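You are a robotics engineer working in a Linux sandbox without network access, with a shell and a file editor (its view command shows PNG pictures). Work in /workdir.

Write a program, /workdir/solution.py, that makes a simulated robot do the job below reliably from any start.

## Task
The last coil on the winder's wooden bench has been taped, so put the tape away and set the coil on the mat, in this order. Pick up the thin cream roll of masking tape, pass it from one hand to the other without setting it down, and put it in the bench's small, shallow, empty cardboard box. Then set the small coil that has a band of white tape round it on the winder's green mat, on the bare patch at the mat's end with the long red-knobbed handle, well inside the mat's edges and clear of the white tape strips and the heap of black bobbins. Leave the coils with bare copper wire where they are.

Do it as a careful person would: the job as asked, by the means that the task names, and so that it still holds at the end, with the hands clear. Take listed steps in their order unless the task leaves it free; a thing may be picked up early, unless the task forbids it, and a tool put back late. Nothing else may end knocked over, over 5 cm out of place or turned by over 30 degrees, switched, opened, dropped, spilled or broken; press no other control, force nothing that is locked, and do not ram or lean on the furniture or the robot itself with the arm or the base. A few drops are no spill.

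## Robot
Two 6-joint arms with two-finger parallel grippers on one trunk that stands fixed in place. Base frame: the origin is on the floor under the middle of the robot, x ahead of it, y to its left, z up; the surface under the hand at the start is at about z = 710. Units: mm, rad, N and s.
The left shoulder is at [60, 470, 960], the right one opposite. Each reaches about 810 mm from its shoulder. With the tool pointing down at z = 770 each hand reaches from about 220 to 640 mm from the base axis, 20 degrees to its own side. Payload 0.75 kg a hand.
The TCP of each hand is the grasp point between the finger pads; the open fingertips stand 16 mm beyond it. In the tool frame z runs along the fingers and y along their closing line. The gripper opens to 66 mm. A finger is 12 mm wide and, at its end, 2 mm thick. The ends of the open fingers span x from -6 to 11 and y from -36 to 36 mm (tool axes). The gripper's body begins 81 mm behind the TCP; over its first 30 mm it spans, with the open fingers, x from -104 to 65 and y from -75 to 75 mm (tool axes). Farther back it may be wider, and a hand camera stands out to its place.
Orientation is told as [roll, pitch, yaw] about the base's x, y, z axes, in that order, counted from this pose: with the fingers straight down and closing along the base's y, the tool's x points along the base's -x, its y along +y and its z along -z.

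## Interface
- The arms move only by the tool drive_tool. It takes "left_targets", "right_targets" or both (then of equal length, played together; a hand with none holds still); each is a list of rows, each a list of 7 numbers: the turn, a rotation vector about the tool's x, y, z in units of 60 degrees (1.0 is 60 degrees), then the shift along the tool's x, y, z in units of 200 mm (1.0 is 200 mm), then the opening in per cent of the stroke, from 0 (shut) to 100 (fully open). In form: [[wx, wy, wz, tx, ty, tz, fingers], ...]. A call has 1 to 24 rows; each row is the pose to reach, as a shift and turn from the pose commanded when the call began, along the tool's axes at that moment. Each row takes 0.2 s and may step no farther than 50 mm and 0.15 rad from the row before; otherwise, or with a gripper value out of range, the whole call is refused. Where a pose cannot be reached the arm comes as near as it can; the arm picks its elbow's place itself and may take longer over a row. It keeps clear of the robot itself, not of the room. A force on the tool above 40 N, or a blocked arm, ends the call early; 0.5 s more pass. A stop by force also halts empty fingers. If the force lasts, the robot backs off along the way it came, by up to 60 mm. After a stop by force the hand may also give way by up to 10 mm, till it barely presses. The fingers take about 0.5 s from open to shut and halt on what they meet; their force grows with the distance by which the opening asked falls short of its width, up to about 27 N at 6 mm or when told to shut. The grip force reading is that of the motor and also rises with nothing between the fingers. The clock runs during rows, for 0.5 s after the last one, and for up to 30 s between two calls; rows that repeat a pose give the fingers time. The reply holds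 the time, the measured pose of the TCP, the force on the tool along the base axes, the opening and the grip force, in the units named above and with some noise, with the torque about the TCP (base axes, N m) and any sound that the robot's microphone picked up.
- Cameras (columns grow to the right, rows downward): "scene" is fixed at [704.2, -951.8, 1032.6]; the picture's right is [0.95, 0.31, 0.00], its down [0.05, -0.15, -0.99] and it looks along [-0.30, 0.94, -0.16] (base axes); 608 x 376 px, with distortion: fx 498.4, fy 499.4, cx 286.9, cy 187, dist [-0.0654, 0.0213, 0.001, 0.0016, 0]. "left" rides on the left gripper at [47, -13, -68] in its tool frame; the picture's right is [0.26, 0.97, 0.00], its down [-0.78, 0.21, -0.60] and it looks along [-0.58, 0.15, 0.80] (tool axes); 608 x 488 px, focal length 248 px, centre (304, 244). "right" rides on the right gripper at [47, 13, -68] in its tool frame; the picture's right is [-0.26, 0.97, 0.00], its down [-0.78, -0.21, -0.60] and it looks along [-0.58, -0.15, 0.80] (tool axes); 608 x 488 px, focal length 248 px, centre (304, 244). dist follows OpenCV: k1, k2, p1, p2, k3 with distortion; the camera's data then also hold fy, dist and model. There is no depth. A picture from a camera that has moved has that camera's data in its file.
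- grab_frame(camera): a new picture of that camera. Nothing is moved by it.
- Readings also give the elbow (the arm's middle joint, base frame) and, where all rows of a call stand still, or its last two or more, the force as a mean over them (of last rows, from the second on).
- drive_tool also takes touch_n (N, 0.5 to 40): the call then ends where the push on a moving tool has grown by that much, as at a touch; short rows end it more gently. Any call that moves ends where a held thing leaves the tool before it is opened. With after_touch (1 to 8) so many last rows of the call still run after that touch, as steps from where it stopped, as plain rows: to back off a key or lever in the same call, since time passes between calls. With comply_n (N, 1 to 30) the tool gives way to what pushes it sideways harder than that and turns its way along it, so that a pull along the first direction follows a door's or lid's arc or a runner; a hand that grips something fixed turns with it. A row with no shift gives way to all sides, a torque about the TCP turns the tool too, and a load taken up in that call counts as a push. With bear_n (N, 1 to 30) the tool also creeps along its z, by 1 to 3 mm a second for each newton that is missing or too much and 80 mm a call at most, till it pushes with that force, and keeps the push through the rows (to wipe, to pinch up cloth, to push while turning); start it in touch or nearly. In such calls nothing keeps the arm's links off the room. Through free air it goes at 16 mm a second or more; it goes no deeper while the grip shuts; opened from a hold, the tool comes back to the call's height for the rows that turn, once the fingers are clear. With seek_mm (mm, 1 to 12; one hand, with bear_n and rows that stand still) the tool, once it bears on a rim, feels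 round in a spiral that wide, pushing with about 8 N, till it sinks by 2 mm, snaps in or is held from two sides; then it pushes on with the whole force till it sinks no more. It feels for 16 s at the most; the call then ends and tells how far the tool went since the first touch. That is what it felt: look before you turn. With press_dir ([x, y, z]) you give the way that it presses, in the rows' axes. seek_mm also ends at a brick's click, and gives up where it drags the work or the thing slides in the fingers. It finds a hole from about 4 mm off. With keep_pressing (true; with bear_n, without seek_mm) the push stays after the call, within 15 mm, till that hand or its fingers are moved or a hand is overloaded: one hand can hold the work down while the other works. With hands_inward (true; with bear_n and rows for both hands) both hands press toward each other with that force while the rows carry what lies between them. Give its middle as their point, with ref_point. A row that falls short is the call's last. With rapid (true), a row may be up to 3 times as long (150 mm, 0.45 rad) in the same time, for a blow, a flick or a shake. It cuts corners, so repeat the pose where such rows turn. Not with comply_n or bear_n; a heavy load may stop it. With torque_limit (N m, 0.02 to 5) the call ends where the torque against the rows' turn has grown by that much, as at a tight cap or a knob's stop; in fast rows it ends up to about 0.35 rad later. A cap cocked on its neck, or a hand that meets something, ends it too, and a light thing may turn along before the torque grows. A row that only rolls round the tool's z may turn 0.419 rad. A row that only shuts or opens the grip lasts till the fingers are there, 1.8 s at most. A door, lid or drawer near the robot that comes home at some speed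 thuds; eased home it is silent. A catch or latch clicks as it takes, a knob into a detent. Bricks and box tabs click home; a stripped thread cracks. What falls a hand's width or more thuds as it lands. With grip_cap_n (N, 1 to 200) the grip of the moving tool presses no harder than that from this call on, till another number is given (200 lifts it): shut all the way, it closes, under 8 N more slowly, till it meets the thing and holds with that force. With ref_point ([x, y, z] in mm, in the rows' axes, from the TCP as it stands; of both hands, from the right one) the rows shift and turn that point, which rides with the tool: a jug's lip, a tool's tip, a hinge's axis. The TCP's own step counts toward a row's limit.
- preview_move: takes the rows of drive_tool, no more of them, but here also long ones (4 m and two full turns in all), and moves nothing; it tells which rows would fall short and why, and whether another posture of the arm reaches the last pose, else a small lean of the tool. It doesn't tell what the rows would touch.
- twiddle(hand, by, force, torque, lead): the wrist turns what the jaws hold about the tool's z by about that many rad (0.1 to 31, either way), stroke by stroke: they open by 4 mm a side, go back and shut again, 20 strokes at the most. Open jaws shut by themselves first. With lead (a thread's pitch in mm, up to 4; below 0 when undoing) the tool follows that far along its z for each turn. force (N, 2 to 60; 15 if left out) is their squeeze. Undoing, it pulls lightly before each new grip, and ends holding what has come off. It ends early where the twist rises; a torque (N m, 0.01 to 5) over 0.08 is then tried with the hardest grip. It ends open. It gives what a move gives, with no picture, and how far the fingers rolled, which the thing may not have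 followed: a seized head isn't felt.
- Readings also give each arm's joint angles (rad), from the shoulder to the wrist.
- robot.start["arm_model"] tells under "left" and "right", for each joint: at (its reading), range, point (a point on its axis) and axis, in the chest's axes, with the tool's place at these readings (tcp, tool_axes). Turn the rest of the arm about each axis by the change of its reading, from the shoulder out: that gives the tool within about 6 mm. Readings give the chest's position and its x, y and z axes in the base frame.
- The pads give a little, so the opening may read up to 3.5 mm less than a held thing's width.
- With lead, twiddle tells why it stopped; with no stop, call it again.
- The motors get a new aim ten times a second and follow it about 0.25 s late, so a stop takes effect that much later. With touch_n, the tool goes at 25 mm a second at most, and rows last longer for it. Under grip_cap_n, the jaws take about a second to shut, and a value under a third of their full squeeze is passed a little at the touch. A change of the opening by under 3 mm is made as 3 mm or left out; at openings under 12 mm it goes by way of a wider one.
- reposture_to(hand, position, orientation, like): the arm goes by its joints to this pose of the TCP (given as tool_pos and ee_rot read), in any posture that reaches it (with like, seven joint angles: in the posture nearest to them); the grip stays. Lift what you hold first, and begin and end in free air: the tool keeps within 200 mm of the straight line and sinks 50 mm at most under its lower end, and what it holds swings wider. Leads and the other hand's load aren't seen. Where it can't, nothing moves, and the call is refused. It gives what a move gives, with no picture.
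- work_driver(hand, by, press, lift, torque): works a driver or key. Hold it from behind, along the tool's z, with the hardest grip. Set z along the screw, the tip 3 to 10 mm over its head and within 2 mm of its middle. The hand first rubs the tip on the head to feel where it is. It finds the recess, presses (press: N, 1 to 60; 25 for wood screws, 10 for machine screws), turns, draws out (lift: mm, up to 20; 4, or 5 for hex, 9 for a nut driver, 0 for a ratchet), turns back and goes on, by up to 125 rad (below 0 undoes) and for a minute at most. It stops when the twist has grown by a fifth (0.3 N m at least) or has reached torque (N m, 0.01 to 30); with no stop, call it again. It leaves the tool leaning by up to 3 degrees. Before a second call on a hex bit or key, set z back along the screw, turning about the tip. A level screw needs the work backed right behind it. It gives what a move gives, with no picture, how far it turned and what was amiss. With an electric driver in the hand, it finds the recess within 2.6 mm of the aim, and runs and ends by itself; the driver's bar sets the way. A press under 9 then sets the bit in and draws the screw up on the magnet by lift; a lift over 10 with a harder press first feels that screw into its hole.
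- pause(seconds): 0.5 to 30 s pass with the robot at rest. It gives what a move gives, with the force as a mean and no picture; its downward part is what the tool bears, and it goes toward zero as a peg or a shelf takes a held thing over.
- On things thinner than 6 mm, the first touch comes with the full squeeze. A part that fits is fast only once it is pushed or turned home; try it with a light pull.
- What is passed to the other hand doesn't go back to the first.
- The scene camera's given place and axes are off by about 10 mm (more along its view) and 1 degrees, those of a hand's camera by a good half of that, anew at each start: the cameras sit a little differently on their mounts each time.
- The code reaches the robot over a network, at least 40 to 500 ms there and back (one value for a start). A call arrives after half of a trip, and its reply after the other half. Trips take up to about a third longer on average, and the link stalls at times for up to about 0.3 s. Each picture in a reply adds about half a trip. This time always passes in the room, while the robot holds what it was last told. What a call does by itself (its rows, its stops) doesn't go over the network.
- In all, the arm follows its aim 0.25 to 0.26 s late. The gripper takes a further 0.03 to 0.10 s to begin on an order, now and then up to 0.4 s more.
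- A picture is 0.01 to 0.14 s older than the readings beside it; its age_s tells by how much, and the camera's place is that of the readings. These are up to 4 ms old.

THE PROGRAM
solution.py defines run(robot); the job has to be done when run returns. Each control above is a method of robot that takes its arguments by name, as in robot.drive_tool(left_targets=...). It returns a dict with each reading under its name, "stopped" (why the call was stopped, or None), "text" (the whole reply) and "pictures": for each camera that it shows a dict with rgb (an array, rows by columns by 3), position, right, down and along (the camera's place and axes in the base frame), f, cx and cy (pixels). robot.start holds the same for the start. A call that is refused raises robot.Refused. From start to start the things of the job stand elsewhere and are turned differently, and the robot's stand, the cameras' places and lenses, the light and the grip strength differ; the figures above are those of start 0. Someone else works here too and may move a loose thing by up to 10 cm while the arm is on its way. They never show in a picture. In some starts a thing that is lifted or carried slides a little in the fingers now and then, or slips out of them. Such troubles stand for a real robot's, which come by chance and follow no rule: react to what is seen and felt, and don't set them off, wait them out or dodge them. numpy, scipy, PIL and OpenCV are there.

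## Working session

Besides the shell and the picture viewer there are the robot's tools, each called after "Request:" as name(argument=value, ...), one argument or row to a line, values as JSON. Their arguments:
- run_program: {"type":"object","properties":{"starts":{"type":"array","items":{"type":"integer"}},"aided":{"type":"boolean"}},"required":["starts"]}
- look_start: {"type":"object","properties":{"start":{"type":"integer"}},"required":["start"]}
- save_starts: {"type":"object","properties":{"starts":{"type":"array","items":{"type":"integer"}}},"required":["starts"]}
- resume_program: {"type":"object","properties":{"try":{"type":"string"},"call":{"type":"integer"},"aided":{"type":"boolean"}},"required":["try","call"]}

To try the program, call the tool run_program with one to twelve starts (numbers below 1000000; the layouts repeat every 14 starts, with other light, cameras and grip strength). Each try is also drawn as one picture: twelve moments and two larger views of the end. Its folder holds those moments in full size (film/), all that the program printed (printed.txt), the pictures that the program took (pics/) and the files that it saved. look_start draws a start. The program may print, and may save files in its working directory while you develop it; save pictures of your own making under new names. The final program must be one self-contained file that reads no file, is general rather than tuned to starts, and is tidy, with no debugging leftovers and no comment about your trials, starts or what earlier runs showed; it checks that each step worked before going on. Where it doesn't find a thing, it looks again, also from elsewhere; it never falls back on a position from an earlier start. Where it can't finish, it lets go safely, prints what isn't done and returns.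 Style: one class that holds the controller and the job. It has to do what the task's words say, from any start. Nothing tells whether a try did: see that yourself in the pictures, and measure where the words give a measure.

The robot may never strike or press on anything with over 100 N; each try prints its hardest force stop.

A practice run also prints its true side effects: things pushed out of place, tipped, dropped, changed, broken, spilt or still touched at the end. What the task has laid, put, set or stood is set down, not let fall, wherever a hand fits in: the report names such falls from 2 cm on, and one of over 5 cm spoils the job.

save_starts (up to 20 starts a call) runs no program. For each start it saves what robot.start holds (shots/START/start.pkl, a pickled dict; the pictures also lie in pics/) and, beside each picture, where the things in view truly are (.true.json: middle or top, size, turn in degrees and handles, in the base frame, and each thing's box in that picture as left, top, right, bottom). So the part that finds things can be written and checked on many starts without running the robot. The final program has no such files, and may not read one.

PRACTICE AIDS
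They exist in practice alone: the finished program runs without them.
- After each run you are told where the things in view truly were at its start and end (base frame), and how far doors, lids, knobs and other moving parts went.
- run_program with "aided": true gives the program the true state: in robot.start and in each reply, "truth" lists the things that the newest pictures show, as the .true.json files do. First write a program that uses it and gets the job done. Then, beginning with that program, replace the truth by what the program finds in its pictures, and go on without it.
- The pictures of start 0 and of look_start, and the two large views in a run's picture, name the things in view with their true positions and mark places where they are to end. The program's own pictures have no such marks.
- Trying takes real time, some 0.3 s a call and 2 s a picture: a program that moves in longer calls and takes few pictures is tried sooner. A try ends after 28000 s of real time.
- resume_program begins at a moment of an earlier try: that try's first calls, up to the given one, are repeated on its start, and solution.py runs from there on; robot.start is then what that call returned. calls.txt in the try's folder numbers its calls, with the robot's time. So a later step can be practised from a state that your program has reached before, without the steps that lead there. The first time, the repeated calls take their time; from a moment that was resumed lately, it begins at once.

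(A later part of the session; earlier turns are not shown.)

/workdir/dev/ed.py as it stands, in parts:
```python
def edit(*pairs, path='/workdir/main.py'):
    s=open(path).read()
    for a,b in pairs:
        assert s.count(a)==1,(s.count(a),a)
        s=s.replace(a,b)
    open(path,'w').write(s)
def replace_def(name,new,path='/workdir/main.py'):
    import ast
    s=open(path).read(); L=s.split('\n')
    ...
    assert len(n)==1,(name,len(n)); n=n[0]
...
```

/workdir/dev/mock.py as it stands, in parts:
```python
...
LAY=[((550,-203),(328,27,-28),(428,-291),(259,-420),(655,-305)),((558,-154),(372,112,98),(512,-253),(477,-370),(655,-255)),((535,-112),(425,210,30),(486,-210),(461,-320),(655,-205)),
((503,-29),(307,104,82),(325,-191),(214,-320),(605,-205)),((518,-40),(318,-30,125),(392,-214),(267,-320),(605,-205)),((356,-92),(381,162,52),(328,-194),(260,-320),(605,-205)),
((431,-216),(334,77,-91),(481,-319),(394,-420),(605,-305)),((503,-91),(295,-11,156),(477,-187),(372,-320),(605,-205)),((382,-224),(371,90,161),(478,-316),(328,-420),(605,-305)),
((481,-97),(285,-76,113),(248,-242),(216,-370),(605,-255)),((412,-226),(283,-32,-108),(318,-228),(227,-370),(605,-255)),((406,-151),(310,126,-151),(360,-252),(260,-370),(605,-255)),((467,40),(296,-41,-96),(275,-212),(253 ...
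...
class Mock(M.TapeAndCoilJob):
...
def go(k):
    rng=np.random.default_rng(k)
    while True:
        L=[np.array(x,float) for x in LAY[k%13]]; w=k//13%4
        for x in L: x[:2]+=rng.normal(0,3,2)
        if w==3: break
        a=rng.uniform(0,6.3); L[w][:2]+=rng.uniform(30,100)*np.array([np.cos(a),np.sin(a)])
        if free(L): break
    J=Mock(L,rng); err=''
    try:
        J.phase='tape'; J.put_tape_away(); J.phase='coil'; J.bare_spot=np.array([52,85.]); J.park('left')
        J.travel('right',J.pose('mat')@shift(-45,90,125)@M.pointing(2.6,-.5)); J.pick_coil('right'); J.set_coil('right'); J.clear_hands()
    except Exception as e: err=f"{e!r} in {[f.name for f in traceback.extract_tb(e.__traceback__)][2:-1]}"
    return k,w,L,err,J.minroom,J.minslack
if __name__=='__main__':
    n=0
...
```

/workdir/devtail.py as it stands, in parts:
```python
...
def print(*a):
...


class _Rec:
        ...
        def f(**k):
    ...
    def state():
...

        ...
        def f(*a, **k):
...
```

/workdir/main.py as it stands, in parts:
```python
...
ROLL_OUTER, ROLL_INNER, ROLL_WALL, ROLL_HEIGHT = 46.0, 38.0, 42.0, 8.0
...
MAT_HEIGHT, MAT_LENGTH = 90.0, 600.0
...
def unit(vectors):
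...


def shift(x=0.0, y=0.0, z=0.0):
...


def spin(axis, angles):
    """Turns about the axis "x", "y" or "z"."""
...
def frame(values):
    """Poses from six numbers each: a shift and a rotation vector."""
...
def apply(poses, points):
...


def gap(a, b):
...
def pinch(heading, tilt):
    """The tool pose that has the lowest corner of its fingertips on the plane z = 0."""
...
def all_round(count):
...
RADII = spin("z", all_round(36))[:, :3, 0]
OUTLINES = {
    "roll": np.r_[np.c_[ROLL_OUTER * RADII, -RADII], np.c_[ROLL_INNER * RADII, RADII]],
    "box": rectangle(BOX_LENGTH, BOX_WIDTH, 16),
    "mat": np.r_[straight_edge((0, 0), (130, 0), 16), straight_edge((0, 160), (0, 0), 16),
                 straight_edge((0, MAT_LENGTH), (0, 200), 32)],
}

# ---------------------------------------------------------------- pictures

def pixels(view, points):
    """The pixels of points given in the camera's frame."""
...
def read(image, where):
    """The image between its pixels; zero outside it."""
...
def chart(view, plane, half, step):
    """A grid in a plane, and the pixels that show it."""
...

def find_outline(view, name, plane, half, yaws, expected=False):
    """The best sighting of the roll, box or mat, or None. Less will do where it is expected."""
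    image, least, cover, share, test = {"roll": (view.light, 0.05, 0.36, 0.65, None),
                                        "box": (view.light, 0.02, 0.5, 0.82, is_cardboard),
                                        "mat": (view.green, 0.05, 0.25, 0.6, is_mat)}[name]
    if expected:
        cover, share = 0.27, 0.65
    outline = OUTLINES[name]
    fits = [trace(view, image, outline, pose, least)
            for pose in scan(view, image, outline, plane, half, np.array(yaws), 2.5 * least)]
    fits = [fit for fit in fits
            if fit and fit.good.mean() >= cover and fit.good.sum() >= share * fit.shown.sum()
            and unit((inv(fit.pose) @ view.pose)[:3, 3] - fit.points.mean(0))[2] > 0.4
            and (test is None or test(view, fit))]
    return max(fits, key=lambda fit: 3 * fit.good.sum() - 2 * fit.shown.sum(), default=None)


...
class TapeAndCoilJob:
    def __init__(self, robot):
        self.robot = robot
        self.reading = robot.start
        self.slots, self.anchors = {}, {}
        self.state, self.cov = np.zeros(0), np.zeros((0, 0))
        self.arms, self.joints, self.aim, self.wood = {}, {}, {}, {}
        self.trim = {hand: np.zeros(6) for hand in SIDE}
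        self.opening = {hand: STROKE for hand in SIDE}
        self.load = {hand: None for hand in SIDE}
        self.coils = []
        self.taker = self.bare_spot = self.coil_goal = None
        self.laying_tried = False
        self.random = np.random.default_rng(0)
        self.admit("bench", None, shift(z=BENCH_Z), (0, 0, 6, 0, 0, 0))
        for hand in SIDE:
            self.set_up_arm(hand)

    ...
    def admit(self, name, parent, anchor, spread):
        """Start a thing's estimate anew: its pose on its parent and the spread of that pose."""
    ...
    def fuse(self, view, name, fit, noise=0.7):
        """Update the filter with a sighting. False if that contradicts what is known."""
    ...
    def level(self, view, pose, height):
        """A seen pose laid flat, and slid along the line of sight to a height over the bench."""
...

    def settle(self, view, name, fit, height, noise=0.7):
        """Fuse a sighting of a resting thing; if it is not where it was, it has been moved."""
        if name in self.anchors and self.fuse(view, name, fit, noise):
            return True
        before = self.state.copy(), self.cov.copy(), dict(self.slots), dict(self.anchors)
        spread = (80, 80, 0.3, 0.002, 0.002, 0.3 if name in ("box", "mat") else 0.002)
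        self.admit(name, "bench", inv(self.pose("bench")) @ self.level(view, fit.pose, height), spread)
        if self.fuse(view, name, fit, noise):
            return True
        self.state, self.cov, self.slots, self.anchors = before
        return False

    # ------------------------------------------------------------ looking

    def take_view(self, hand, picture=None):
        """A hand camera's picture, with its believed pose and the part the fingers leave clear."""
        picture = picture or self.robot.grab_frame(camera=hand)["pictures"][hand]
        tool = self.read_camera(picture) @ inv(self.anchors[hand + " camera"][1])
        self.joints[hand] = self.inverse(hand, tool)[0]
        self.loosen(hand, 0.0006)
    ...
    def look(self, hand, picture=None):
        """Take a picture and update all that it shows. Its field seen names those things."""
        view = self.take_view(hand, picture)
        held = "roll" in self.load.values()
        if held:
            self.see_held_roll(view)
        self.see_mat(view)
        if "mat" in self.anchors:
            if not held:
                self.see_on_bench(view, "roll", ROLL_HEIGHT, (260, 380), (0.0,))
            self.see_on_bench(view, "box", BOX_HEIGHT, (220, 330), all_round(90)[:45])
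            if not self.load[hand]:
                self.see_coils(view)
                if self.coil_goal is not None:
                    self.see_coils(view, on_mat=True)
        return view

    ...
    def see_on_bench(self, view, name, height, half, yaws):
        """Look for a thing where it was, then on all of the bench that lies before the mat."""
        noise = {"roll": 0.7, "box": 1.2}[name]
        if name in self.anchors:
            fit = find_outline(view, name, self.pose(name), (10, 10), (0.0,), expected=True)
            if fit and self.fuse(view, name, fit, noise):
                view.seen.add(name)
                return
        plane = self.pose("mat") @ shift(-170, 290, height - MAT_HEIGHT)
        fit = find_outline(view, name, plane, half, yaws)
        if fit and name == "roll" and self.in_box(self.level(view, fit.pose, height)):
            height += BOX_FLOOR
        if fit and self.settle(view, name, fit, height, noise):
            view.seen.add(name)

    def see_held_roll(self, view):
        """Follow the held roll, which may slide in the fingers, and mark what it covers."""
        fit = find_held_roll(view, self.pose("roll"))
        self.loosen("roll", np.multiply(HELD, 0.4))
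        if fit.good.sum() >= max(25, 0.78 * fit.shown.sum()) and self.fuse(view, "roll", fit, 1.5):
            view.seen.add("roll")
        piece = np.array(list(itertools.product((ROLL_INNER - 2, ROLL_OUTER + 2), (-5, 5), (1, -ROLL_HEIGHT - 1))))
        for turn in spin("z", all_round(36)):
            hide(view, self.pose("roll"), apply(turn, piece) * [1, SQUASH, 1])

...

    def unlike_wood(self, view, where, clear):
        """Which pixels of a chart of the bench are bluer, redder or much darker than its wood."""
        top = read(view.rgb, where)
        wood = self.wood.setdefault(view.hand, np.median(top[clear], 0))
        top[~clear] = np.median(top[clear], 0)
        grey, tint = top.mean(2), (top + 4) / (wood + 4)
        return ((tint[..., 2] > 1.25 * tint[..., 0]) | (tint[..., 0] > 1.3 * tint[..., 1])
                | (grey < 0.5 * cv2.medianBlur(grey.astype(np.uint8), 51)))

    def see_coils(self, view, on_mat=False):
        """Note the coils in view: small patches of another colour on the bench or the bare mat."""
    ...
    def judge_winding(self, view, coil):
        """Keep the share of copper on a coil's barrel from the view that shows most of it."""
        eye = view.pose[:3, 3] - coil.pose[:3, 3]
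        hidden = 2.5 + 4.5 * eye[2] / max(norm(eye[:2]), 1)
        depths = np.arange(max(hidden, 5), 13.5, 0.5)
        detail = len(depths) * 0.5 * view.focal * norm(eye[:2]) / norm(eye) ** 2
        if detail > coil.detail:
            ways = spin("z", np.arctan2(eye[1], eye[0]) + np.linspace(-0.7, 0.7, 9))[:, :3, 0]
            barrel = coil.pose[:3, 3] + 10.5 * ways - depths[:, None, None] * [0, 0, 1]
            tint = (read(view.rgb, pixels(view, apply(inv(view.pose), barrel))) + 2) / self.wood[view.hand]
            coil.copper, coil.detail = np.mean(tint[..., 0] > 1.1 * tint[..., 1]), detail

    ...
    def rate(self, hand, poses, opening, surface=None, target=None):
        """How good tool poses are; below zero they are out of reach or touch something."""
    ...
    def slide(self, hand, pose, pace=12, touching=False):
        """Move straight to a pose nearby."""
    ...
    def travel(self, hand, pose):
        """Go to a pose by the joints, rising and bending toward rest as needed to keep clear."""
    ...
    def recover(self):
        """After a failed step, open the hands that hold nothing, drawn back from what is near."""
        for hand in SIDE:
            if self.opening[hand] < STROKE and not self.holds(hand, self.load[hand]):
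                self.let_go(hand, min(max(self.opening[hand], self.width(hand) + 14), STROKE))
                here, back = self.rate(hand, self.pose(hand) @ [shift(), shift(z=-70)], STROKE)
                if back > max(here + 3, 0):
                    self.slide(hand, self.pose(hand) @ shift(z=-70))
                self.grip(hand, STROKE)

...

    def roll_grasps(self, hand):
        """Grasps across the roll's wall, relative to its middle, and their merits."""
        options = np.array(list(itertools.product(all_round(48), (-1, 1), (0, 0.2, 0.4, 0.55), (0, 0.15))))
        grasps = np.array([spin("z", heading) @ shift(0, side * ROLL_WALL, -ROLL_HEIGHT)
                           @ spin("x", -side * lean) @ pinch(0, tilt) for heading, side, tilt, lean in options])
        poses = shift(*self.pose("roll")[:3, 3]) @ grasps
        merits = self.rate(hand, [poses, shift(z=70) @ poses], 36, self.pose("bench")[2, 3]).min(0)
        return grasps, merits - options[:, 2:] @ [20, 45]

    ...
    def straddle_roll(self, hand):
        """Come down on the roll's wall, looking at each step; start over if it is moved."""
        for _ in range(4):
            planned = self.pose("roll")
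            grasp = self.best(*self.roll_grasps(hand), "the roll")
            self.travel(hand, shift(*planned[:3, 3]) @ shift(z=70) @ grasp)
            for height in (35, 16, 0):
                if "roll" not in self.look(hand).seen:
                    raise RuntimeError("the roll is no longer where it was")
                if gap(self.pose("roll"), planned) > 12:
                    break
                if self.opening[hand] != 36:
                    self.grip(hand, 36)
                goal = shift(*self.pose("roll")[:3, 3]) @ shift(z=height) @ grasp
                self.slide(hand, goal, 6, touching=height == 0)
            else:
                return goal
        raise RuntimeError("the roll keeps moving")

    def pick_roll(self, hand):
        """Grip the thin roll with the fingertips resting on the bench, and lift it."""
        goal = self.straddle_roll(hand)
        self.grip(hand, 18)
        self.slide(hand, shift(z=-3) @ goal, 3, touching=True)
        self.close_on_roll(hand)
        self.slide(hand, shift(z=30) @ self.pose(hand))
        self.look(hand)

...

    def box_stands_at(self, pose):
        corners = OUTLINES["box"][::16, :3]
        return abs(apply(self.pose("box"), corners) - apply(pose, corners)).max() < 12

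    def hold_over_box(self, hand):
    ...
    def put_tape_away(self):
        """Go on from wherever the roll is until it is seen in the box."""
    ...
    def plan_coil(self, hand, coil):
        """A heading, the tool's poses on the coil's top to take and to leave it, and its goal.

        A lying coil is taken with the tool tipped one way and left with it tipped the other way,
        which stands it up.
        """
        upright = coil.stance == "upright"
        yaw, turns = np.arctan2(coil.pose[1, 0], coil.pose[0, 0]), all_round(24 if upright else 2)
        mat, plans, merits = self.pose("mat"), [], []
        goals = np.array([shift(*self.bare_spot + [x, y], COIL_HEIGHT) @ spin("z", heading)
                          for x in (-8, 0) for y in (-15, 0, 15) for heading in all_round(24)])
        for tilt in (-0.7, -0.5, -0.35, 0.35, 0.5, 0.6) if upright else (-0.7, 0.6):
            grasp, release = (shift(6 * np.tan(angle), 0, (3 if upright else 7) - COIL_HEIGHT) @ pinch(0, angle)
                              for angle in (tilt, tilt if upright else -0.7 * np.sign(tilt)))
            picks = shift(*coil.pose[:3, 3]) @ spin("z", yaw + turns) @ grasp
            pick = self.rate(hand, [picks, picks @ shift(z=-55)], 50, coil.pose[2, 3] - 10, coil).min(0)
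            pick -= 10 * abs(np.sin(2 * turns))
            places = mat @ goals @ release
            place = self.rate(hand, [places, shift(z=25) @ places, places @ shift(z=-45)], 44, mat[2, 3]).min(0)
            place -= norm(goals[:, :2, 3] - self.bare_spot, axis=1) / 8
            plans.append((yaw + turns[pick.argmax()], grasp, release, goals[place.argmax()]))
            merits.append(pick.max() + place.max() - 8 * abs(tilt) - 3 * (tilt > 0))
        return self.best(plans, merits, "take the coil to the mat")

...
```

```bash
cd /workdir && python - <<'E'
import sys; sys.path[:0]=['dev']
from ed import *
replace_def('settle','''    def settle(self, view, name, fit, height, noise=0.7):
        """Fuse a sighting of a thing that lies flat at this height, or (None) leans.

        If it is not where it was, it has been moved, and its estimate starts anew.
        """
        if name in self.anchors and self.fuse(view, name, fit, noise):
            return True
        before = self.state.copy(), self.cov.copy(), dict(self.slots), dict(self.anchors)
        if height is None:
            pose, spread = fit.pose, (20, 20, 20, 0.15, 0.15, 0.002)
        else:
            pose = self.level(view, fit.pose, height)
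            spread = (80, 80, 0.3, 0.002, 0.002, 0.3 if name in ("box", "mat") else 0.002)
        self.admit(name, "bench", inv(self.pose("bench")) @ pose, spread)
        if self.fuse(view, name, fit, noise):
            return True
        self.state, self.cov, self.slots, self.anchors = before
        return False
''')
edit(('''                if self.coil_goal is not None:
                    self.see_coils(view, on_mat=True)
''','''            if self.upset and self.coil_goal is not None:
                self.see_coils(view, on_mat=True)
            elif self.upset and not held and "roll" not in view.seen:
                self.see_leaning_roll(view)
'''),
('self.laying_tried = False','self.upset = self.laying_tried = False'),
('''    def see_held_roll(self, view):''','''    def see_leaning_roll(self, view):
        """Look for a fallen roll that leans on something: a pale patch that a tilted ring fits."""
        step, plane, fits = 2, self.pose("mat") @ shift(-185, 300, 40 - MAT_HEIGHT), []
        grid, where = chart(view, plane, (260, 400), step)
        tint = self.tint(view, where)
        pale = (tint[..., 2] > 1.15 * tint[..., 0]) & (tint[..., 0] > 0.6)
        for contour in cv2.findContours(np.uint8(pale), cv2.RETR_LIST, cv2.CHAIN_APPROX_NONE)[0]:
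            (j, i), radius = cv2.minEnclosingCircle(contour)
            if 38 < step * radius < 75 and cv2.contourArea(contour, oriented=True) < 0:
                for heading, tilt in itertools.product(all_round(16), (0.2, 0.45, 0.7, 0.95, 1.15)):
                    middle = self.level(view, plane @ shift(*grid[int(i), int(j)]), 6 + ROLL_OUTER * np.sin(tilt))
                    fits.append(find_outline(view, "roll", middle @ spin("z", heading) @ spin("y", tilt), (15, 15)))
        fit = clearest(fit for fit in fits if fit and fit.good.mean() > 0.6 and
                       abs(apply(inv(self.pose("bench")) @ fit.pose, ROLL_OUTER * RADII)[:, 2].min() - 7) < 12)
        if fit and self.settle(view, "roll", fit, None):
            view.seen.add("roll")

    def see_held_roll(self, view):'''),
('def find_outline(view, name, plane, half, yaws, expected=False):','''def clearest(fits):
    return max(fits, key=lambda fit: 3 * fit.good.sum() - 2 * fit.shown.sum(), default=None)


def find_outline(view, name, plane, half, yaws=(0.0,), expected=False):'''),
('''    fits = [fit for fit in fits
            if fit and fit.good.mean() >= cover and fit.good.sum() >= share * fit.shown.sum()
            and unit((inv(fit.pose) @ view.pose)[:3, 3] - fit.points.mean(0))[2] > 0.4
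            and (test is None or test(view, fit))]
    return max(fits, key=lambda fit: 3 * fit.good.sum() - 2 * fit.shown.sum(), default=None)
''','''    return clearest(fit for fit in fits
                    if fit and fit.good.mean() >= cover and fit.good.sum() >= share * fit.shown.sum()
                    and unit((inv(fit.pose) @ view.pose)[:3, 3] - fit.points.mean(0))[2] > 0.4
                    and (test is None or test(view, fit)))
'''),
('(10, 10), (0.0,), expected=True)','(10, 10), expected=True)'),
('''drawn back from what is near."""
''','''drawn back from what is near."""
        self.upset = True  # From now on a thing may have fallen.
'''),
('''            place = self.rate(hand, [places, shift(z=25) @ places, places @ shift(z=-45)], 44, mat[2, 3]).min(0)
            place -= norm''','''            place = self.rate(hand, [places, shift(z=25) @ places, places @ shift(z=-45)], 44, mat[2, 3], coil)
            place = place.min(0) - norm'''),
('''            tint = (read(view.rgb, pixels(view, apply(inv(view.pose), barrel))) + 2) / self.wood[view.hand]
''','''            tint = self.tint(view, pixels(view, apply(inv(view.pose), barrel)))
'''))
replace_def('unlike_wood','''    def tint(self, view, where):
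        """The colours of pixels as shares of the wood's colour, as this camera shows that."""
        return (read(view.rgb, where) + 3) / (self.wood.get(view.hand, 128) + 3)

    def unlike_wood(self, view, where, clear):
        """Which pixels of a chart of the bench are bluer, redder or much darker than its wood."""
        usual = np.median(read(view.rgb, where)[clear], 0)
        self.wood.setdefault(view.hand, usual)
        grey, tint = np.where(clear, read(view.grey, where), usual.mean()), self.tint(view, where)
        return ((tint[..., 2] > 1.25 * tint[..., 0]) | (tint[..., 0] > 1.3 * tint[..., 1])
                | (grey < 0.5 * cv2.medianBlur(grey.astype(np.uint8), 51)))
''')
replace_def('roll_grasps','''    def roll_frame(self):
        """The resting roll's pose, without any turn about its own axis."""
        pose = self.pose("roll")
        axis = np.cross([0, 0, 1], pose[:3, 2])
        return frame(np.r_[pose[:3, 3], unit(axis) * np.arctan2(norm(axis), pose[2, 2])])

    def roll_grasps(self, hand):
        """Grasps across the roll's wall, relative to its frame, and their merits."""
        roll = self.roll_frame()
        tilts = (0, 0.2, 0.4, 0.55) if roll[2, 2] > 0.95 else (-0.6, -0.4, 0, 0.4, 0.6)
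        options = np.array(list(itertools.product(all_round(48), (-1, 1), tilts, (0, 0.15))))
        grasps = np.array([spin("z", heading) @ shift(0, side * ROLL_WALL, -ROLL_HEIGHT)
                           @ spin("x", -side * lean) @ pinch(0, tilt) for heading, side, tilt, lean in options])
        merits = self.rate(hand, [roll @ grasps, roll @ shift(z=70) @ grasps], 36, self.pose("bench")[2, 3])
        return grasps, merits.min(0) - abs(options[:, 2:]) @ [20, 45]
''')
edit(('planned = self.pose("roll")','planned = self.roll_frame()'),
('self.travel(hand, shift(*planned[:3, 3]) @ shift(z=70) @ grasp)','self.travel(hand, planned @ shift(z=70) @ grasp)'),
('''                if gap(self.pose("roll"), planned) > 12:
''','''                if strayed(self.roll_frame(), planned, "roll"):
'''),
('''                goal = shift(*self.pose("roll")[:3, 3]) @ shift(z=height) @ grasp
                self.slide(hand, goal, 6, touching=height == 0)
            else:
                return goal
''','''                self.slide(hand, self.roll_frame() @ shift(z=height) @ grasp, 6, touching=height == 0)
            else:
                return grasp
'''),
('''        goal = self.straddle_roll(hand)
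''','''        grasp = self.straddle_roll(hand)
'''),
('self.slide(hand, shift(z=-3) @ goal, 3, touching=True)','self.slide(hand, self.roll_frame() @ shift(z=-3) @ grasp, 3, touching=True)'),
('''    def box_stands_at(self, pose):
        corners = OUTLINES["box"][::16, :3]
        return abs(apply(self.pose("box"), corners) - apply(pose, corners)).max() < 12
''','''    def box_stands_at(self, pose):
        return not strayed(self.pose("box"), pose, "box")
'''),
('''# ---------------------------------------------------------------- pictures
''','''def strayed(pose, planned, name):
    """Whether a thing's outline lies too far from where a plan has it."""
    return abs(apply(pose - planned, OUTLINES[name][:, :3])).max() > 12


# ---------------------------------------------------------------- pictures
'''))
E
cat > dev/mock_lean.py <<'E'
from mock import *
def go2(k):
    rng=np.random.default_rng(k); L=[np.array(x,float) for x in LAY[k%13]]; J=Mock(L,rng); inside=k//13%2
    w=rng.integers(4); half,other=((80,60),(60,80))[w%2]; tilt=rng.uniform(.82,1.2); floor=4*inside
    wall=J.pose('box')@spin('z',w*np.pi/2)@shift(half+(0 if inside else 14),rng.uniform(-1,1)*(other-47 if inside else other),floor-70)@spin('z',np.pi*inside)
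    foot=min(92*np.cos(tilt),(70-floor)/np.tan(tilt))
    J.admit('roll',None,wall@shift(foot)@spin('y',tilt)@shift(-46,0,8),0); P=J.pose('roll')
    if inside and k//26%2: J.taker='left'
    J.phase='tape'; err=''
    try: J.put_tape_away()
    except Exception as e: err=f"{e!r} in {[f.name for f in traceback.extract_tb(e.__traceback__)][2:-1]}"
    return k,inside,np.degrees(tilt).round(),P[:3,3],np.degrees(np.arctan2(P[1,2],P[0,2])).round(),err,J.minroom
if __name__=='__main__':
    R=Pool(2).map(go2,range(int(sys.argv[1])))
    for r in R:
        if r[5] or r[6][0]<0: print(*r)
    print(sum(bool(r[5]) for r in R),'failed')
E
python dev/mock_lean.py 52
```

```text
2 0 49.0 [356. 297. 750.] 120.0 RuntimeError('there is no free way to the roll and the box') in ['choose_giver'] (99, '')
5 0 53.0 [342. 283. 752.] 142.0 RuntimeError('there is no free way to the roll and the box') in ['choose_giver'] (99, '')
6 0 55.0 [230.   1. 752.] 179.0 RuntimeError('there is no free way to the roll and the box') in ['choose_giver'] (99, '')
8 0 64.0 [248.  85. 755.] 161.0 RuntimeError('there is no free way to the roll and the box') in ['choose_giver'] (99, '')
10 0 50.0 [179.  -0. 750.] 162.0 RuntimeError('there is no free way to the roll and the box') in ['choose_giver'] (99, '')
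14 1 66.0 [360. 173. 759.] -82.0 RuntimeError('there is no free way to pass the roll') in ['pass_roll', 'meeting'] (26, 'straddle_roll')
15 1 48.0 [463. 234. 754.] -150.0 RuntimeError('there is no free way to the roll and the box') in ['choose_giver'] (99, '')
18 1 49.0 [421. 170. 754.] 142.0 RuntimeError('there is no free way to the roll and the box') in ['choose_giver'] (99, '')
30 0 60.0 [ 263. -124.  754.] -145.0  (-1, 'straddle_roll')
34 0 61.0 [261. 130. 754.] 161.0 RuntimeError('there is no free way to the roll and the box') in ['choose_giver'] (99, '')
35 0 68.0 [396. -99. 756.] 23.0 RuntimeError('there is no free way to the roll and the box') in ['choose_giver'] (99, '')
38 0 61.0 [400.  18. 754.] -6.0 RuntimeError('there is no free way to the roll and the box') in ['choose_giver'] (99, '')
11 failed
```

```bash
cd /workdir && wc -l main.py && sed -n 1,420p main.py
```

```text
1299 main.py
"""Put the masking tape in the box by way of both hands, then set the taped coil on the mat.

The hand cameras find the things by their outlines. One Kalman filter holds the places of the
things together with the arms' joint errors and the cameras' mounts, so that every picture also
calibrates the robot. Poses are 4 x 4 matrices in the base frame, in mm and rad.
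"""
import functools
import itertools
from types import SimpleNamespace

import cv2
import numpy as np
from numpy.linalg import inv, norm
from scipy.spatial.distance import cdist
from scipy.spatial.transform import Rotation

SIDE = {"left": 1, "right": -1}
OTHER = {"left": "right", "right": "left"}
DOWN = np.diag([-1.0, 1.0, -1.0, 1.0])

# The robot: stroke, usable joint range, and the outline of an open fingertip in the tool frame.
STROKE = 66.0
TIP_X, TIP_Z = 4.0, 16.0
JOINT_LOW = np.array([-2.0, -0.9, 0.7, -2.95, 0.25, -2.95])
JOINT_HIGH = np.array([2.0, 1.17, 2.8, 2.95, 2.05, 2.95])
FINGERTIP = np.array([[12.1, 39.2, 2.3], [9.3, 33.3, 16.3], [-0.8, 33.0, 15.7], [-5.1, 33.9, 1.7]])
FINGER_PARTS = (((17.5, (-2.5, 11), 2), (-30, (-19, 21), 20)),  # Cuts: z, span in x, thickness.
                ((-30, (-19, 21), 20), (-42, (-22, 26), 24), (-64, (-22, 26), 24)))

# The things. Each one's frame lies in its top face; the mat's at its front corner by the handle.
BENCH_Z = 710.0
ROLL_OUTER, ROLL_INNER, ROLL_WALL, ROLL_HEIGHT = 46.0, 38.0, 42.0, 8.0
SQUASH = 0.87  # A gripped roll shrinks to this along the fingers' closing line, its frame's y.
OTHER_FACE = np.array([[1, 0, 0, 0], [0, -1, 0, 0], [0, 0, -1, -ROLL_HEIGHT], [0, 0, 0, 1]])
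BOX_LENGTH, BOX_WIDTH, BOX_HEIGHT, BOX_FLOOR = 80.0, 60.0, 70.0, 4.0
MAT_HEIGHT, MAT_LENGTH = 90.0, 600.0
COIL_HEIGHT = 19.0
HELD = (4, 1.5, 4, 0.07, 0.15, 0.01)  # The spread of a thing's pose in the fingers.


# ---------------------------------------------------------------- geometry

def unit(vectors):
    return vectors / np.maximum(norm(vectors, axis=-1, keepdims=True), 1e-9)


def shift(x=0.0, y=0.0, z=0.0):
    pose = np.eye(4)
    pose[:3, 3] = x, y, z
    return pose


def spin(axis, angles):
    """Turns about the axis "x", "y" or "z"."""
    i, j = {"x": (1, 2), "y": (2, 0), "z": (0, 1)}[axis]
    poses = np.tile(np.eye(4), np.shape(angles) + (1, 1))
    poses[..., i, i] = poses[..., j, j] = np.cos(angles)
    poses[..., j, i], poses[..., i, j] = np.sin(angles), -np.sin(angles)
    return poses


def frame(values):
    """Poses from six numbers each: a shift and a rotation vector."""
    flat = np.reshape(values, (-1, 6))
    poses = np.tile(np.eye(4), (len(flat), 1, 1))
    poses[:, :3, 3] = flat[:, :3]
    poses[:, :3, :3] = Rotation.from_rotvec(np.array(flat[:, 3:])).as_matrix()
    return poses.reshape(np.shape(values)[:-1] + (4, 4))


def apply(poses, points):
    return points @ np.swapaxes(poses[..., :3, :3], -1, -2) + poses[..., None, :3, 3]


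def gap(a, b):
    return norm(a[:3, 3] - b[:3, 3])


def pointing(heading, tilt=0.0):
    """The tool pointing down, then tipped toward the heading; its camera is at the rear."""
    return spin("z", heading) @ spin("y", -tilt) @ DOWN


def pinch(heading, tilt):
    """The tool pose that has the lowest corner of its fingertips on the plane z = 0."""
    return shift(z=5 * abs(np.sin(tilt))) @ pointing(heading, tilt) @ shift(-TIP_X, 0, -TIP_Z)


def all_round(count):
    return np.arange(count) * 2 * np.pi / count


def straight_edge(a, b, count):
    """Outline rows (a point and the way to its bright side) of an edge bright on its left."""
    a, b = np.array([*a, 0.0]), np.array([*b, 0.0])
    points = a + (b - a) * np.linspace(0, 1, count + 2)[1:-1, None]
    return np.c_[points, np.tile(np.cross([0, 0, 1], unit(b - a)), (count, 1))]


def rectangle(x, y, count):
    """The outline of a rectangle that is bright outside."""
    corners = [(x, y), (x, -y), (-x, -y), (-x, y), (x, y)]
    return np.vstack([straight_edge(a, b, count) for a, b in zip(corners, corners[1:])])


RADII = spin("z", all_round(36))[:, :3, 0]
OUTLINES = {
    "roll": np.r_[np.c_[ROLL_OUTER * RADII, -RADII], np.c_[ROLL_INNER * RADII, RADII]],
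    "box": rectangle(BOX_LENGTH, BOX_WIDTH, 16),
    "mat": np.r_[straight_edge((0, 0), (130, 0), 16), straight_edge((0, 160), (0, 0), 16),
                 straight_edge((0, MAT_LENGTH), (0, 200), 32)],
}


def strayed(pose, planned, name):
    """Whether a thing's outline lies too far from where a plan has it."""
    return abs(apply(pose - planned, OUTLINES[name][:, :3])).max() > 12


# ---------------------------------------------------------------- pictures

def pixels(view, points):
    """The pixels of points given in the camera's frame."""
    return points[..., :2] / np.maximum(points[..., 2:], 1.0) * view.focal + view.centre


def read(image, where):
    """The image between its pixels; zero outside it."""
    flat = np.clip(where, -9, 9999).astype(np.float32).reshape(-1, where.shape[-2], 2)
    values = cv2.remap(image, flat[..., 0], flat[..., 1], cv2.INTER_LINEAR)
    return values.reshape(where.shape[:-1] + image.shape[2:])


def disc(radius):
    return cv2.getStructuringElement(cv2.MORPH_ELLIPSE, (2 * radius + 1, 2 * radius + 1))


def hide(view, pose, corners):
    """Mark the part of the picture that a convex body covers."""
    where = pixels(view, apply(inv(view.pose) @ pose, corners))
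    cv2.fillConvexPoly(view.clear, cv2.convexHull(where.astype(np.int32)), 0)


def chart(view, plane, half, step):
    """A grid in a plane, and the pixels that show it."""
    x, y = np.meshgrid(*(np.arange(-h, h + step / 2, step) for h in half), indexing="ij")
    grid = np.dstack([x, y, 0 * x])
    return grid, pixels(view, apply(inv(view.pose) @ plane, grid))


def edge_pixels(view, local, points, tangents):
    """The pixels of edge points, and the edges' normals in the picture."""
    where = pixels(view, apply(local, points))
    along = unit(pixels(view, apply(local, points + 0.1 * tangents)) - where)
    return where, along[:, ::-1] * [1, -1]


def snap(image, where, normals, reach):
    """The steepest rise of the image along each normal: its pixel and its slope."""
    offsets = np.linspace(-1, 1, 41) * np.reshape(reach, (-1, 1)) * np.ones((len(where), 1))
    line = where[:, None] + offsets[..., None] * normals[:, None]
    slope = read(image, line + normals[:, None] / 2) - read(image, line - normals[:, None] / 2)
    peak = slope.argmax(1)
    near = abs(offsets - offsets[np.arange(len(peak)), peak, None]) < 1.5
    weight = (slope - 0.7 * slope.max(1, keepdims=True)).clip(0) * near + 1e-9
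    found = where + normals * ((weight * offsets).sum(1) / weight.sum(1))[:, None]
    return found, slope.max(1) * (peak > 0) * (peak < 40)


def scan(view, image, outline, plane, half, yaws, contrast):
    """The poses in a part of a plane at which the image's edges fit an outline best."""
    step = 2.5
    cells = np.round(apply(spin("z", yaws), outline[:, :3])[..., :2] / step).astype(int)
    ways = np.round(np.add.outer(yaws, np.arctan2(outline[:, 4], outline[:, 3])) * 18 / np.pi).astype(int) % 36
    pad = abs(cells).max((0, 1))
    grid, where = chart(view, plane, half + pad * step, step)
    dx, dy = np.gradient(cv2.GaussianBlur(read(image, where), (0, 0), 0.5))
    hidden = cv2.erode(read(view.clear, where), disc(1)) < 0.99
    size = np.hypot(dx, dy) + 1e-6
    answers = {}
    for way in np.unique(ways):
        x, y, _ = RADII[way].astype(np.float32)
        answer = np.minimum(size / contrast, 1) * ((dx * x + dy * y) / size * 8 - 7).clip(0)
        answer[hidden] = 0.3
        answers[way] = cv2.dilate(answer, np.ones((3, 3)))
    rows, columns = hidden.shape - 2 * pad
    scores = np.zeros((len(yaws), rows, columns), np.float32)
    for score, turned_cells, turned_ways in zip(scores, cells, ways):
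        for (i, j), way in zip(turned_cells + pad, turned_ways):
            score += answers[way][i:i + rows, j:j + columns]
    poses = []
    while len(poses) < 4 and scores.max() > 0.45 * len(outline):
        k, i, j = np.unravel_index(scores.argmax(), scores.shape)
        poses.append(plane @ shift(*grid[i + pad[0], j + pad[1]]) @ spin("z", yaws[k]))
        scores[:, max(i - 2, 0):i + 3, max(j - 2, 0):j + 3] = 0
    return poses


def trace(view, image, outline, pose, least):
    """Fit an outline to the edges near a pose. None where too few of them show."""
    points, bright = outline[:, :3], outline[:, 3:]
    tangents = np.cross(bright, [0, 0, 1])
    local, moved = inv(view.pose) @ pose, np.zeros(6)
    stiffness = np.diag(np.array([15, 15, 15, 0.08, 0.08, 0.08]) ** -2.0)
    for reach in (6, 3.5, 2):
        here = local @ frame(moved)
        where, normals = edge_pixels(view, here, points, tangents)
        scale = ((pixels(view, apply(here, points + bright)) - where) * normals).sum(1)
        found, slope = snap(image, where, normals, np.clip(reach * scale, 1.5, 18))
        shown = (read(view.clear, where) > 0.99) & (scale > 0.15)
        good = shown & (slope > least) & (read(view.clear, found) > 0.99)
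        if good.sum() < 12:
            return None
        tolerance = np.maximum(0.5 * scale, 0.9)
        for _ in range(5):
            trials = local @ frame(moved + 1e-4 * np.eye(7, 6, -1))
            miss = ((pixels(view, apply(trials, points)) - found) * normals).sum(-1)
            slopes = (miss[1:] - miss[0]) / 1e-4
            weighted = slopes * good / (1 + (miss[0] / tolerance * 3 / reach) ** 2)
            moved -= np.linalg.solve(weighted @ slopes.T + stiffness,
                                     weighted @ miss[0] + stiffness @ moved)
    good &= abs(miss[0]) < tolerance
    return SimpleNamespace(pose=pose @ frame(moved), good=good, shown=shown, points=points[good],
                           found=found[good], normals=normals[good])


def is_cardboard(view, fit):
    """Whether a seen rim is evenly brown on both sides of its edge."""
    rim = OUTLINES["box"][fit.shown]
    points = np.r_[rim[:, :3] - 3 * rim[:, 3:], rim[:, :3] + 3 * rim[:, 3:]]
    where = pixels(view, apply(inv(view.pose) @ fit.pose, points))
    red, _, blue = read(view.rgb, where)[read(view.clear, where) > 0.99].T
    least, usual = np.percentile((red - blue) / (red + blue + 10), [8, 50]) if len(red) else (0, 0)
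    return least > max(0.6 * usual, 0.08)


def is_mat(view, fit):
    """Whether the mat's end, if it is among the seen edges, has no more green beyond it."""
    end = OUTLINES["mat"][:16]
    points = np.vstack([end[:, :3] - out * end[:, 3:] for out in (10, 18, 35, 55)])
    where = pixels(view, apply(inv(view.pose) @ fit.pose, points))
    beyond = read(view.green, where)[read(view.clear, where) > 0.99]
    return not fit.good[:16].any() or len(beyond) >= 10 and np.mean(beyond > 0.2) < 0.08


def clearest(fits):
    return max(fits, key=lambda fit: 3 * fit.good.sum() - 2 * fit.shown.sum(), default=None)


def find_outline(view, name, plane, half, yaws=(0.0,), expected=False):
    """The best sighting of the roll, box or mat, or None. Less will do where it is expected."""
    image, least, cover, share, test = {"roll": (view.light, 0.05, 0.36, 0.65, None),
                                        "box": (view.light, 0.02, 0.5, 0.82, is_cardboard),
                                        "mat": (view.green, 0.05, 0.25, 0.6, is_mat)}[name]
    if expected:
        cover, share = 0.27, 0.65
    outline = OUTLINES[name]
    fits = [trace(view, image, outline, pose, least)
            for pose in scan(view, image, outline, plane, half, np.array(yaws), 2.5 * least)]
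    return clearest(fit for fit in fits
                    if fit and fit.good.mean() >= cover and fit.good.sum() >= share * fit.shown.sum()
                    and unit((inv(fit.pose) @ view.pose)[:3, 3] - fit.points.mean(0))[2] > 0.4
                    and (test is None or test(view, fit)))


def find_held_roll(view, pose):
    """The gripped roll near a pose, by a narrowing random search for its edges of either shade."""
    local = inv(view.pose) @ pose
    eye, rim = inv(local)[:3, 3], OUTLINES["roll"] * [1, SQUASH, 1, SQUASH, 1, 1]
    near, far = sorted((0, -ROLL_HEIGHT), key=lambda z: abs(eye[2] - z))
    wall_shows = (unit(eye - rim[:, :3]) * rim[:, 3:]).sum(1) < -0.15
    edges = np.r_[rim + near * np.eye(6)[2], rim[wall_shows] + far * np.eye(6)[2]]
    points = edges[:, :3]
    _, normals = edge_pixels(view, local, points, np.cross(edges[:, 3:], [0, 0, 1]))
    scale = view.focal / norm(eye)
    random, spread = np.random.default_rng(0), np.array([5, 5, 5, 0.1, 0.15, 0.03, 0.015])
    best = np.zeros((1, 7))
    for width, size in ((2.0, 1), (1.6, 0.5), (1.3, 0.3), (1.0, 0.2), (0.8, 0.12), (0.6, 0.08), (0.5, 0.05)):
        image = cv2.GaussianBlur(view.colour, (0, 0), 0.4 * width * scale)
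        trials = random.choice(best, 1500) + size * spread * random.normal(size=(1500, 7))
        poses = local @ frame(trials[:, :6])
        poses[:, :3, 1] *= 1 + trials[:, 6:]
        where, step = pixels(view, apply(poses, points)), max(width * scale, 1) * normals
        shown = read(view.clear, where) > 0.99
        sharp = np.tanh(norm(read(image, where + step) - read(image, where - step), axis=2) / 0.2)
        order = np.argsort(0.4 * norm(trials / spread, axis=1) ** 2 - np.where(shown, sharp, 0.5).sum(1))
        best = trials[order[:30]]
    top = order[0]
    good = shown[top] & (sharp[top] > 0.5)
    points = points * [1, 1 + trials[top, 6], 1]
    return SimpleNamespace(pose=pose @ frame(trials[top, :6]), good=good, shown=shown[top], points=points[good],
                           found=where[top, good], normals=normals[good])


def find_fingertip(view, local, side):
    """The dark outline of one open fingertip, in the form that trace gives."""
    corners = FINGERTIP * [1, side, 1]
    parts = np.linspace(0, 1, 9)[1:-1, None]
    points = np.vstack([a + (b - a) * parts for a, b in zip(corners, corners[1:])])
    tangents = -side * np.repeat(unit(np.diff(corners, axis=0)), len(parts), 0)
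    where, normals = edge_pixels(view, local, points, tangents)
    trials = where + np.mgrid[-45:46, -45:46].reshape(2, -1).T[:, None]
    inside, outside = (read(view.light, trials + k * normals) for k in (-2, 2))
    where = trials[((outside - inside).clip(-0.4, 0.4) - 0.2 * inside).mean(1).argmax()]
    found, slope = snap(view.grey, where, normals, 3)
    good = slope > 5
    if good.reshape(3, -1).sum(1).min() < 5:
        return None
    return SimpleNamespace(points=points[good], found=found[good], normals=normals[good])


@functools.lru_cache(maxsize=None)
def coil_pattern(yaw, flange):
    """A coil from above at 0.75 mm a pixel.

    Upright it shows a flange of this shade with a bright plate and a black hole. Lying (flange is
    None) it shows its band of tape between darker ends, with its axis along the yaw.
    """
    x, y = np.mgrid[-16:16.01:0.25, -16:16.01:0.25]
    a, b = abs(x * np.cos(yaw) + y * np.sin(yaw)), abs(y * np.cos(yaw) - x * np.sin(yaw))
    if flange is None:
        pattern = np.where((a < 10) & (b < 11.5), np.where(a < 4.5, 0.9, 0.2), 0.5)
    else:
        pattern = np.where(np.hypot((a - 4).clip(0), (b - 3).clip(0)) < 9, flange, 0.5)
        pattern[(a < 12) & (b < 5.25)] = 0.9
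        pattern[(a < 3.75) & (b < 3.75)] = 0.0
    return cv2.blur(pattern.astype(np.float32), (5, 5))[7:-7:3, 7:-7:3]


def match_coil(view, near, half, upright=True):
    """The top of a coil near a pose, and how well it fits (up to 1)."""
    grid, where = chart(view, near, (half + 15, half + 15), 0.75)
    top = np.sqrt(read(view.grey if upright else view.rgb[..., 2], where))
    best, pose = -1.0, near
    for yaw, flange in itertools.product(all_round(48)[:24], (0.3, 0.8) if upright else (None,)):
        pattern = coil_pattern(yaw, flange)
        _, score, _, (j, i) = cv2.minMaxLoc(cv2.matchTemplate(top, pattern, cv2.TM_CCOEFF_NORMED))
        if score > best:
            middle = grid[i + len(pattern) // 2, j + len(pattern) // 2]
            best, pose = score, near @ shift(*middle) @ spin("z", yaw)
    return pose, best


# ---------------------------------------------------------------- the controller and the job

class TapeAndCoilJob:
    def __init__(self, robot):
        self.robot = robot
        self.reading = robot.start
        self.slots, self.anchors = {}, {}
        self.state, self.cov = np.zeros(0), np.zeros((0, 0))
        self.arms, self.joints, self.aim, self.wood = {}, {}, {}, {}
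        self.trim = {hand: np.zeros(6) for hand in SIDE}
        self.opening = {hand: STROKE for hand in SIDE}
        self.load = {hand: None for hand in SIDE}
        self.coils = []
        self.taker = self.bare_spot = self.coil_goal = None
        self.upset = self.laying_tried = False
        self.random = np.random.default_rng(0)
        self.admit("bench", None, shift(z=BENCH_Z), (0, 0, 6, 0, 0, 0))
        for hand in SIDE:
            self.set_up_arm(hand)

    # ------------------------------------------------------------ kinematics

    def set_up_arm(self, hand):
        """Take an arm's lengths and camera mount from the start, with their likely errors."""
        model = self.reading["arm_model"][hand]
        shoulder, elbow, wrist = np.array(model["point"])[[1, 3, 5]]
        upper, ahead = elbow - shoulder, unit((wrist - shoulder)[:2])
        self.arms[hand] = SimpleNamespace(
            shoulder=shoulder + self.reading["chest position"], upper=norm(upper),
            fore=norm(wrist - elbow), hand=norm(model["tcp"] - wrist),
            bend=np.arctan2(upper[:2] @ ahead, upper[2]) - model["at"][1])
        tool = self.read_tool(hand)
        self.joints[hand] = self.inverse(hand, tool)[0]
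        mount = inv(tool) @ self.read_camera(self.reading["pictures"][hand])
        self.admit(hand + " camera", hand, mount, (5, 5, 9, 0.009, 0.009, 0.009))
        self.admit(hand, None, None, (0.015, 0.015, 0.02, 0.045, 0.045, 0.06))
        tips = self.forward(hand, self.joints[hand] + 1e-4 * np.eye(7, 6, -1))[:, :3, 3]
        slopes, slot = (tips[1:] - tips[0]) / 1e-4, self.slots[hand]
        self.cov[slot, slot] = inv(inv(self.cov[slot, slot]) + slopes @ slopes.T / 6 ** 2)

    def read_tool(self, hand):
        turn = Rotation.from_euler("xyz", self.reading[hand + "_ee_rot"]).as_rotvec()
        return frame(np.r_[self.reading[hand + "_tool_pos"], turn]) @ DOWN

    @staticmethod
    def read_camera(picture):
        axes = np.array([picture["right"], picture["down"], picture["along"]]).T
        return frame(np.r_[picture["position"], Rotation.from_matrix(axes).as_rotvec()])

    def elbow(self, hand, joints):
        """The frame at the elbow, with its z along the forearm."""
        arm = self.arms[hand]
        return (shift(*arm.shoulder) @ spin("z", joints[..., 0]) @ spin("y", joints[..., 1] + arm.bend)
                @ shift(z=arm.upper) @ spin("y", joints[..., 2] - arm.bend))

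    def forward(self, hand, joints):
        arm = self.arms[hand]
        return (self.elbow(hand, joints) @ shift(z=arm.fore) @ spin("z", joints[..., 3])
                @ spin("y", joints[..., 4]) @ spin("z", joints[..., 5]) @ shift(z=arm.hand))

    def inverse(self, hand, poses):
        """The joint angles for tool poses, and how far they stay inside the usable range."""
        arm = self.arms[hand]
        x, y, z = np.moveaxis(poses[..., :3, 3] - arm.hand * poses[..., :3, 2] - arm.shoulder, -1, 0)
        cosine = (x * x + y * y + z * z - arm.upper ** 2 - arm.fore ** 2) / (2 * arm.upper * arm.fore)
        fold = np.arccos(np.clip(cosine, -1, 1))
        inner = np.arctan2(arm.fore * np.sin(fold), arm.upper + arm.fore * np.cos(fold))
        first = np.stack([np.arctan2(y, x), np.arctan2(np.hypot(x, y), z) - inner - arm.bend,
                          fold + arm.bend], -1)
        rest = inv(self.elbow(hand, first)) @ poses
        last = np.stack([np.arctan2(rest[..., 1, 2], rest[..., 0, 2]),
                         np.arccos(np.clip(rest[..., 2, 2], -1, 1)),
                         np.arctan2(rest[..., 2, 1], -rest[..., 2, 0])], -1)
        joints = np.concatenate([first, last], -1)
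        slack = np.minimum(joints - JOINT_LOW, JOINT_HIGH - joints).min(-1)
        return joints, slack - np.maximum(cosine - 1, 0)
```

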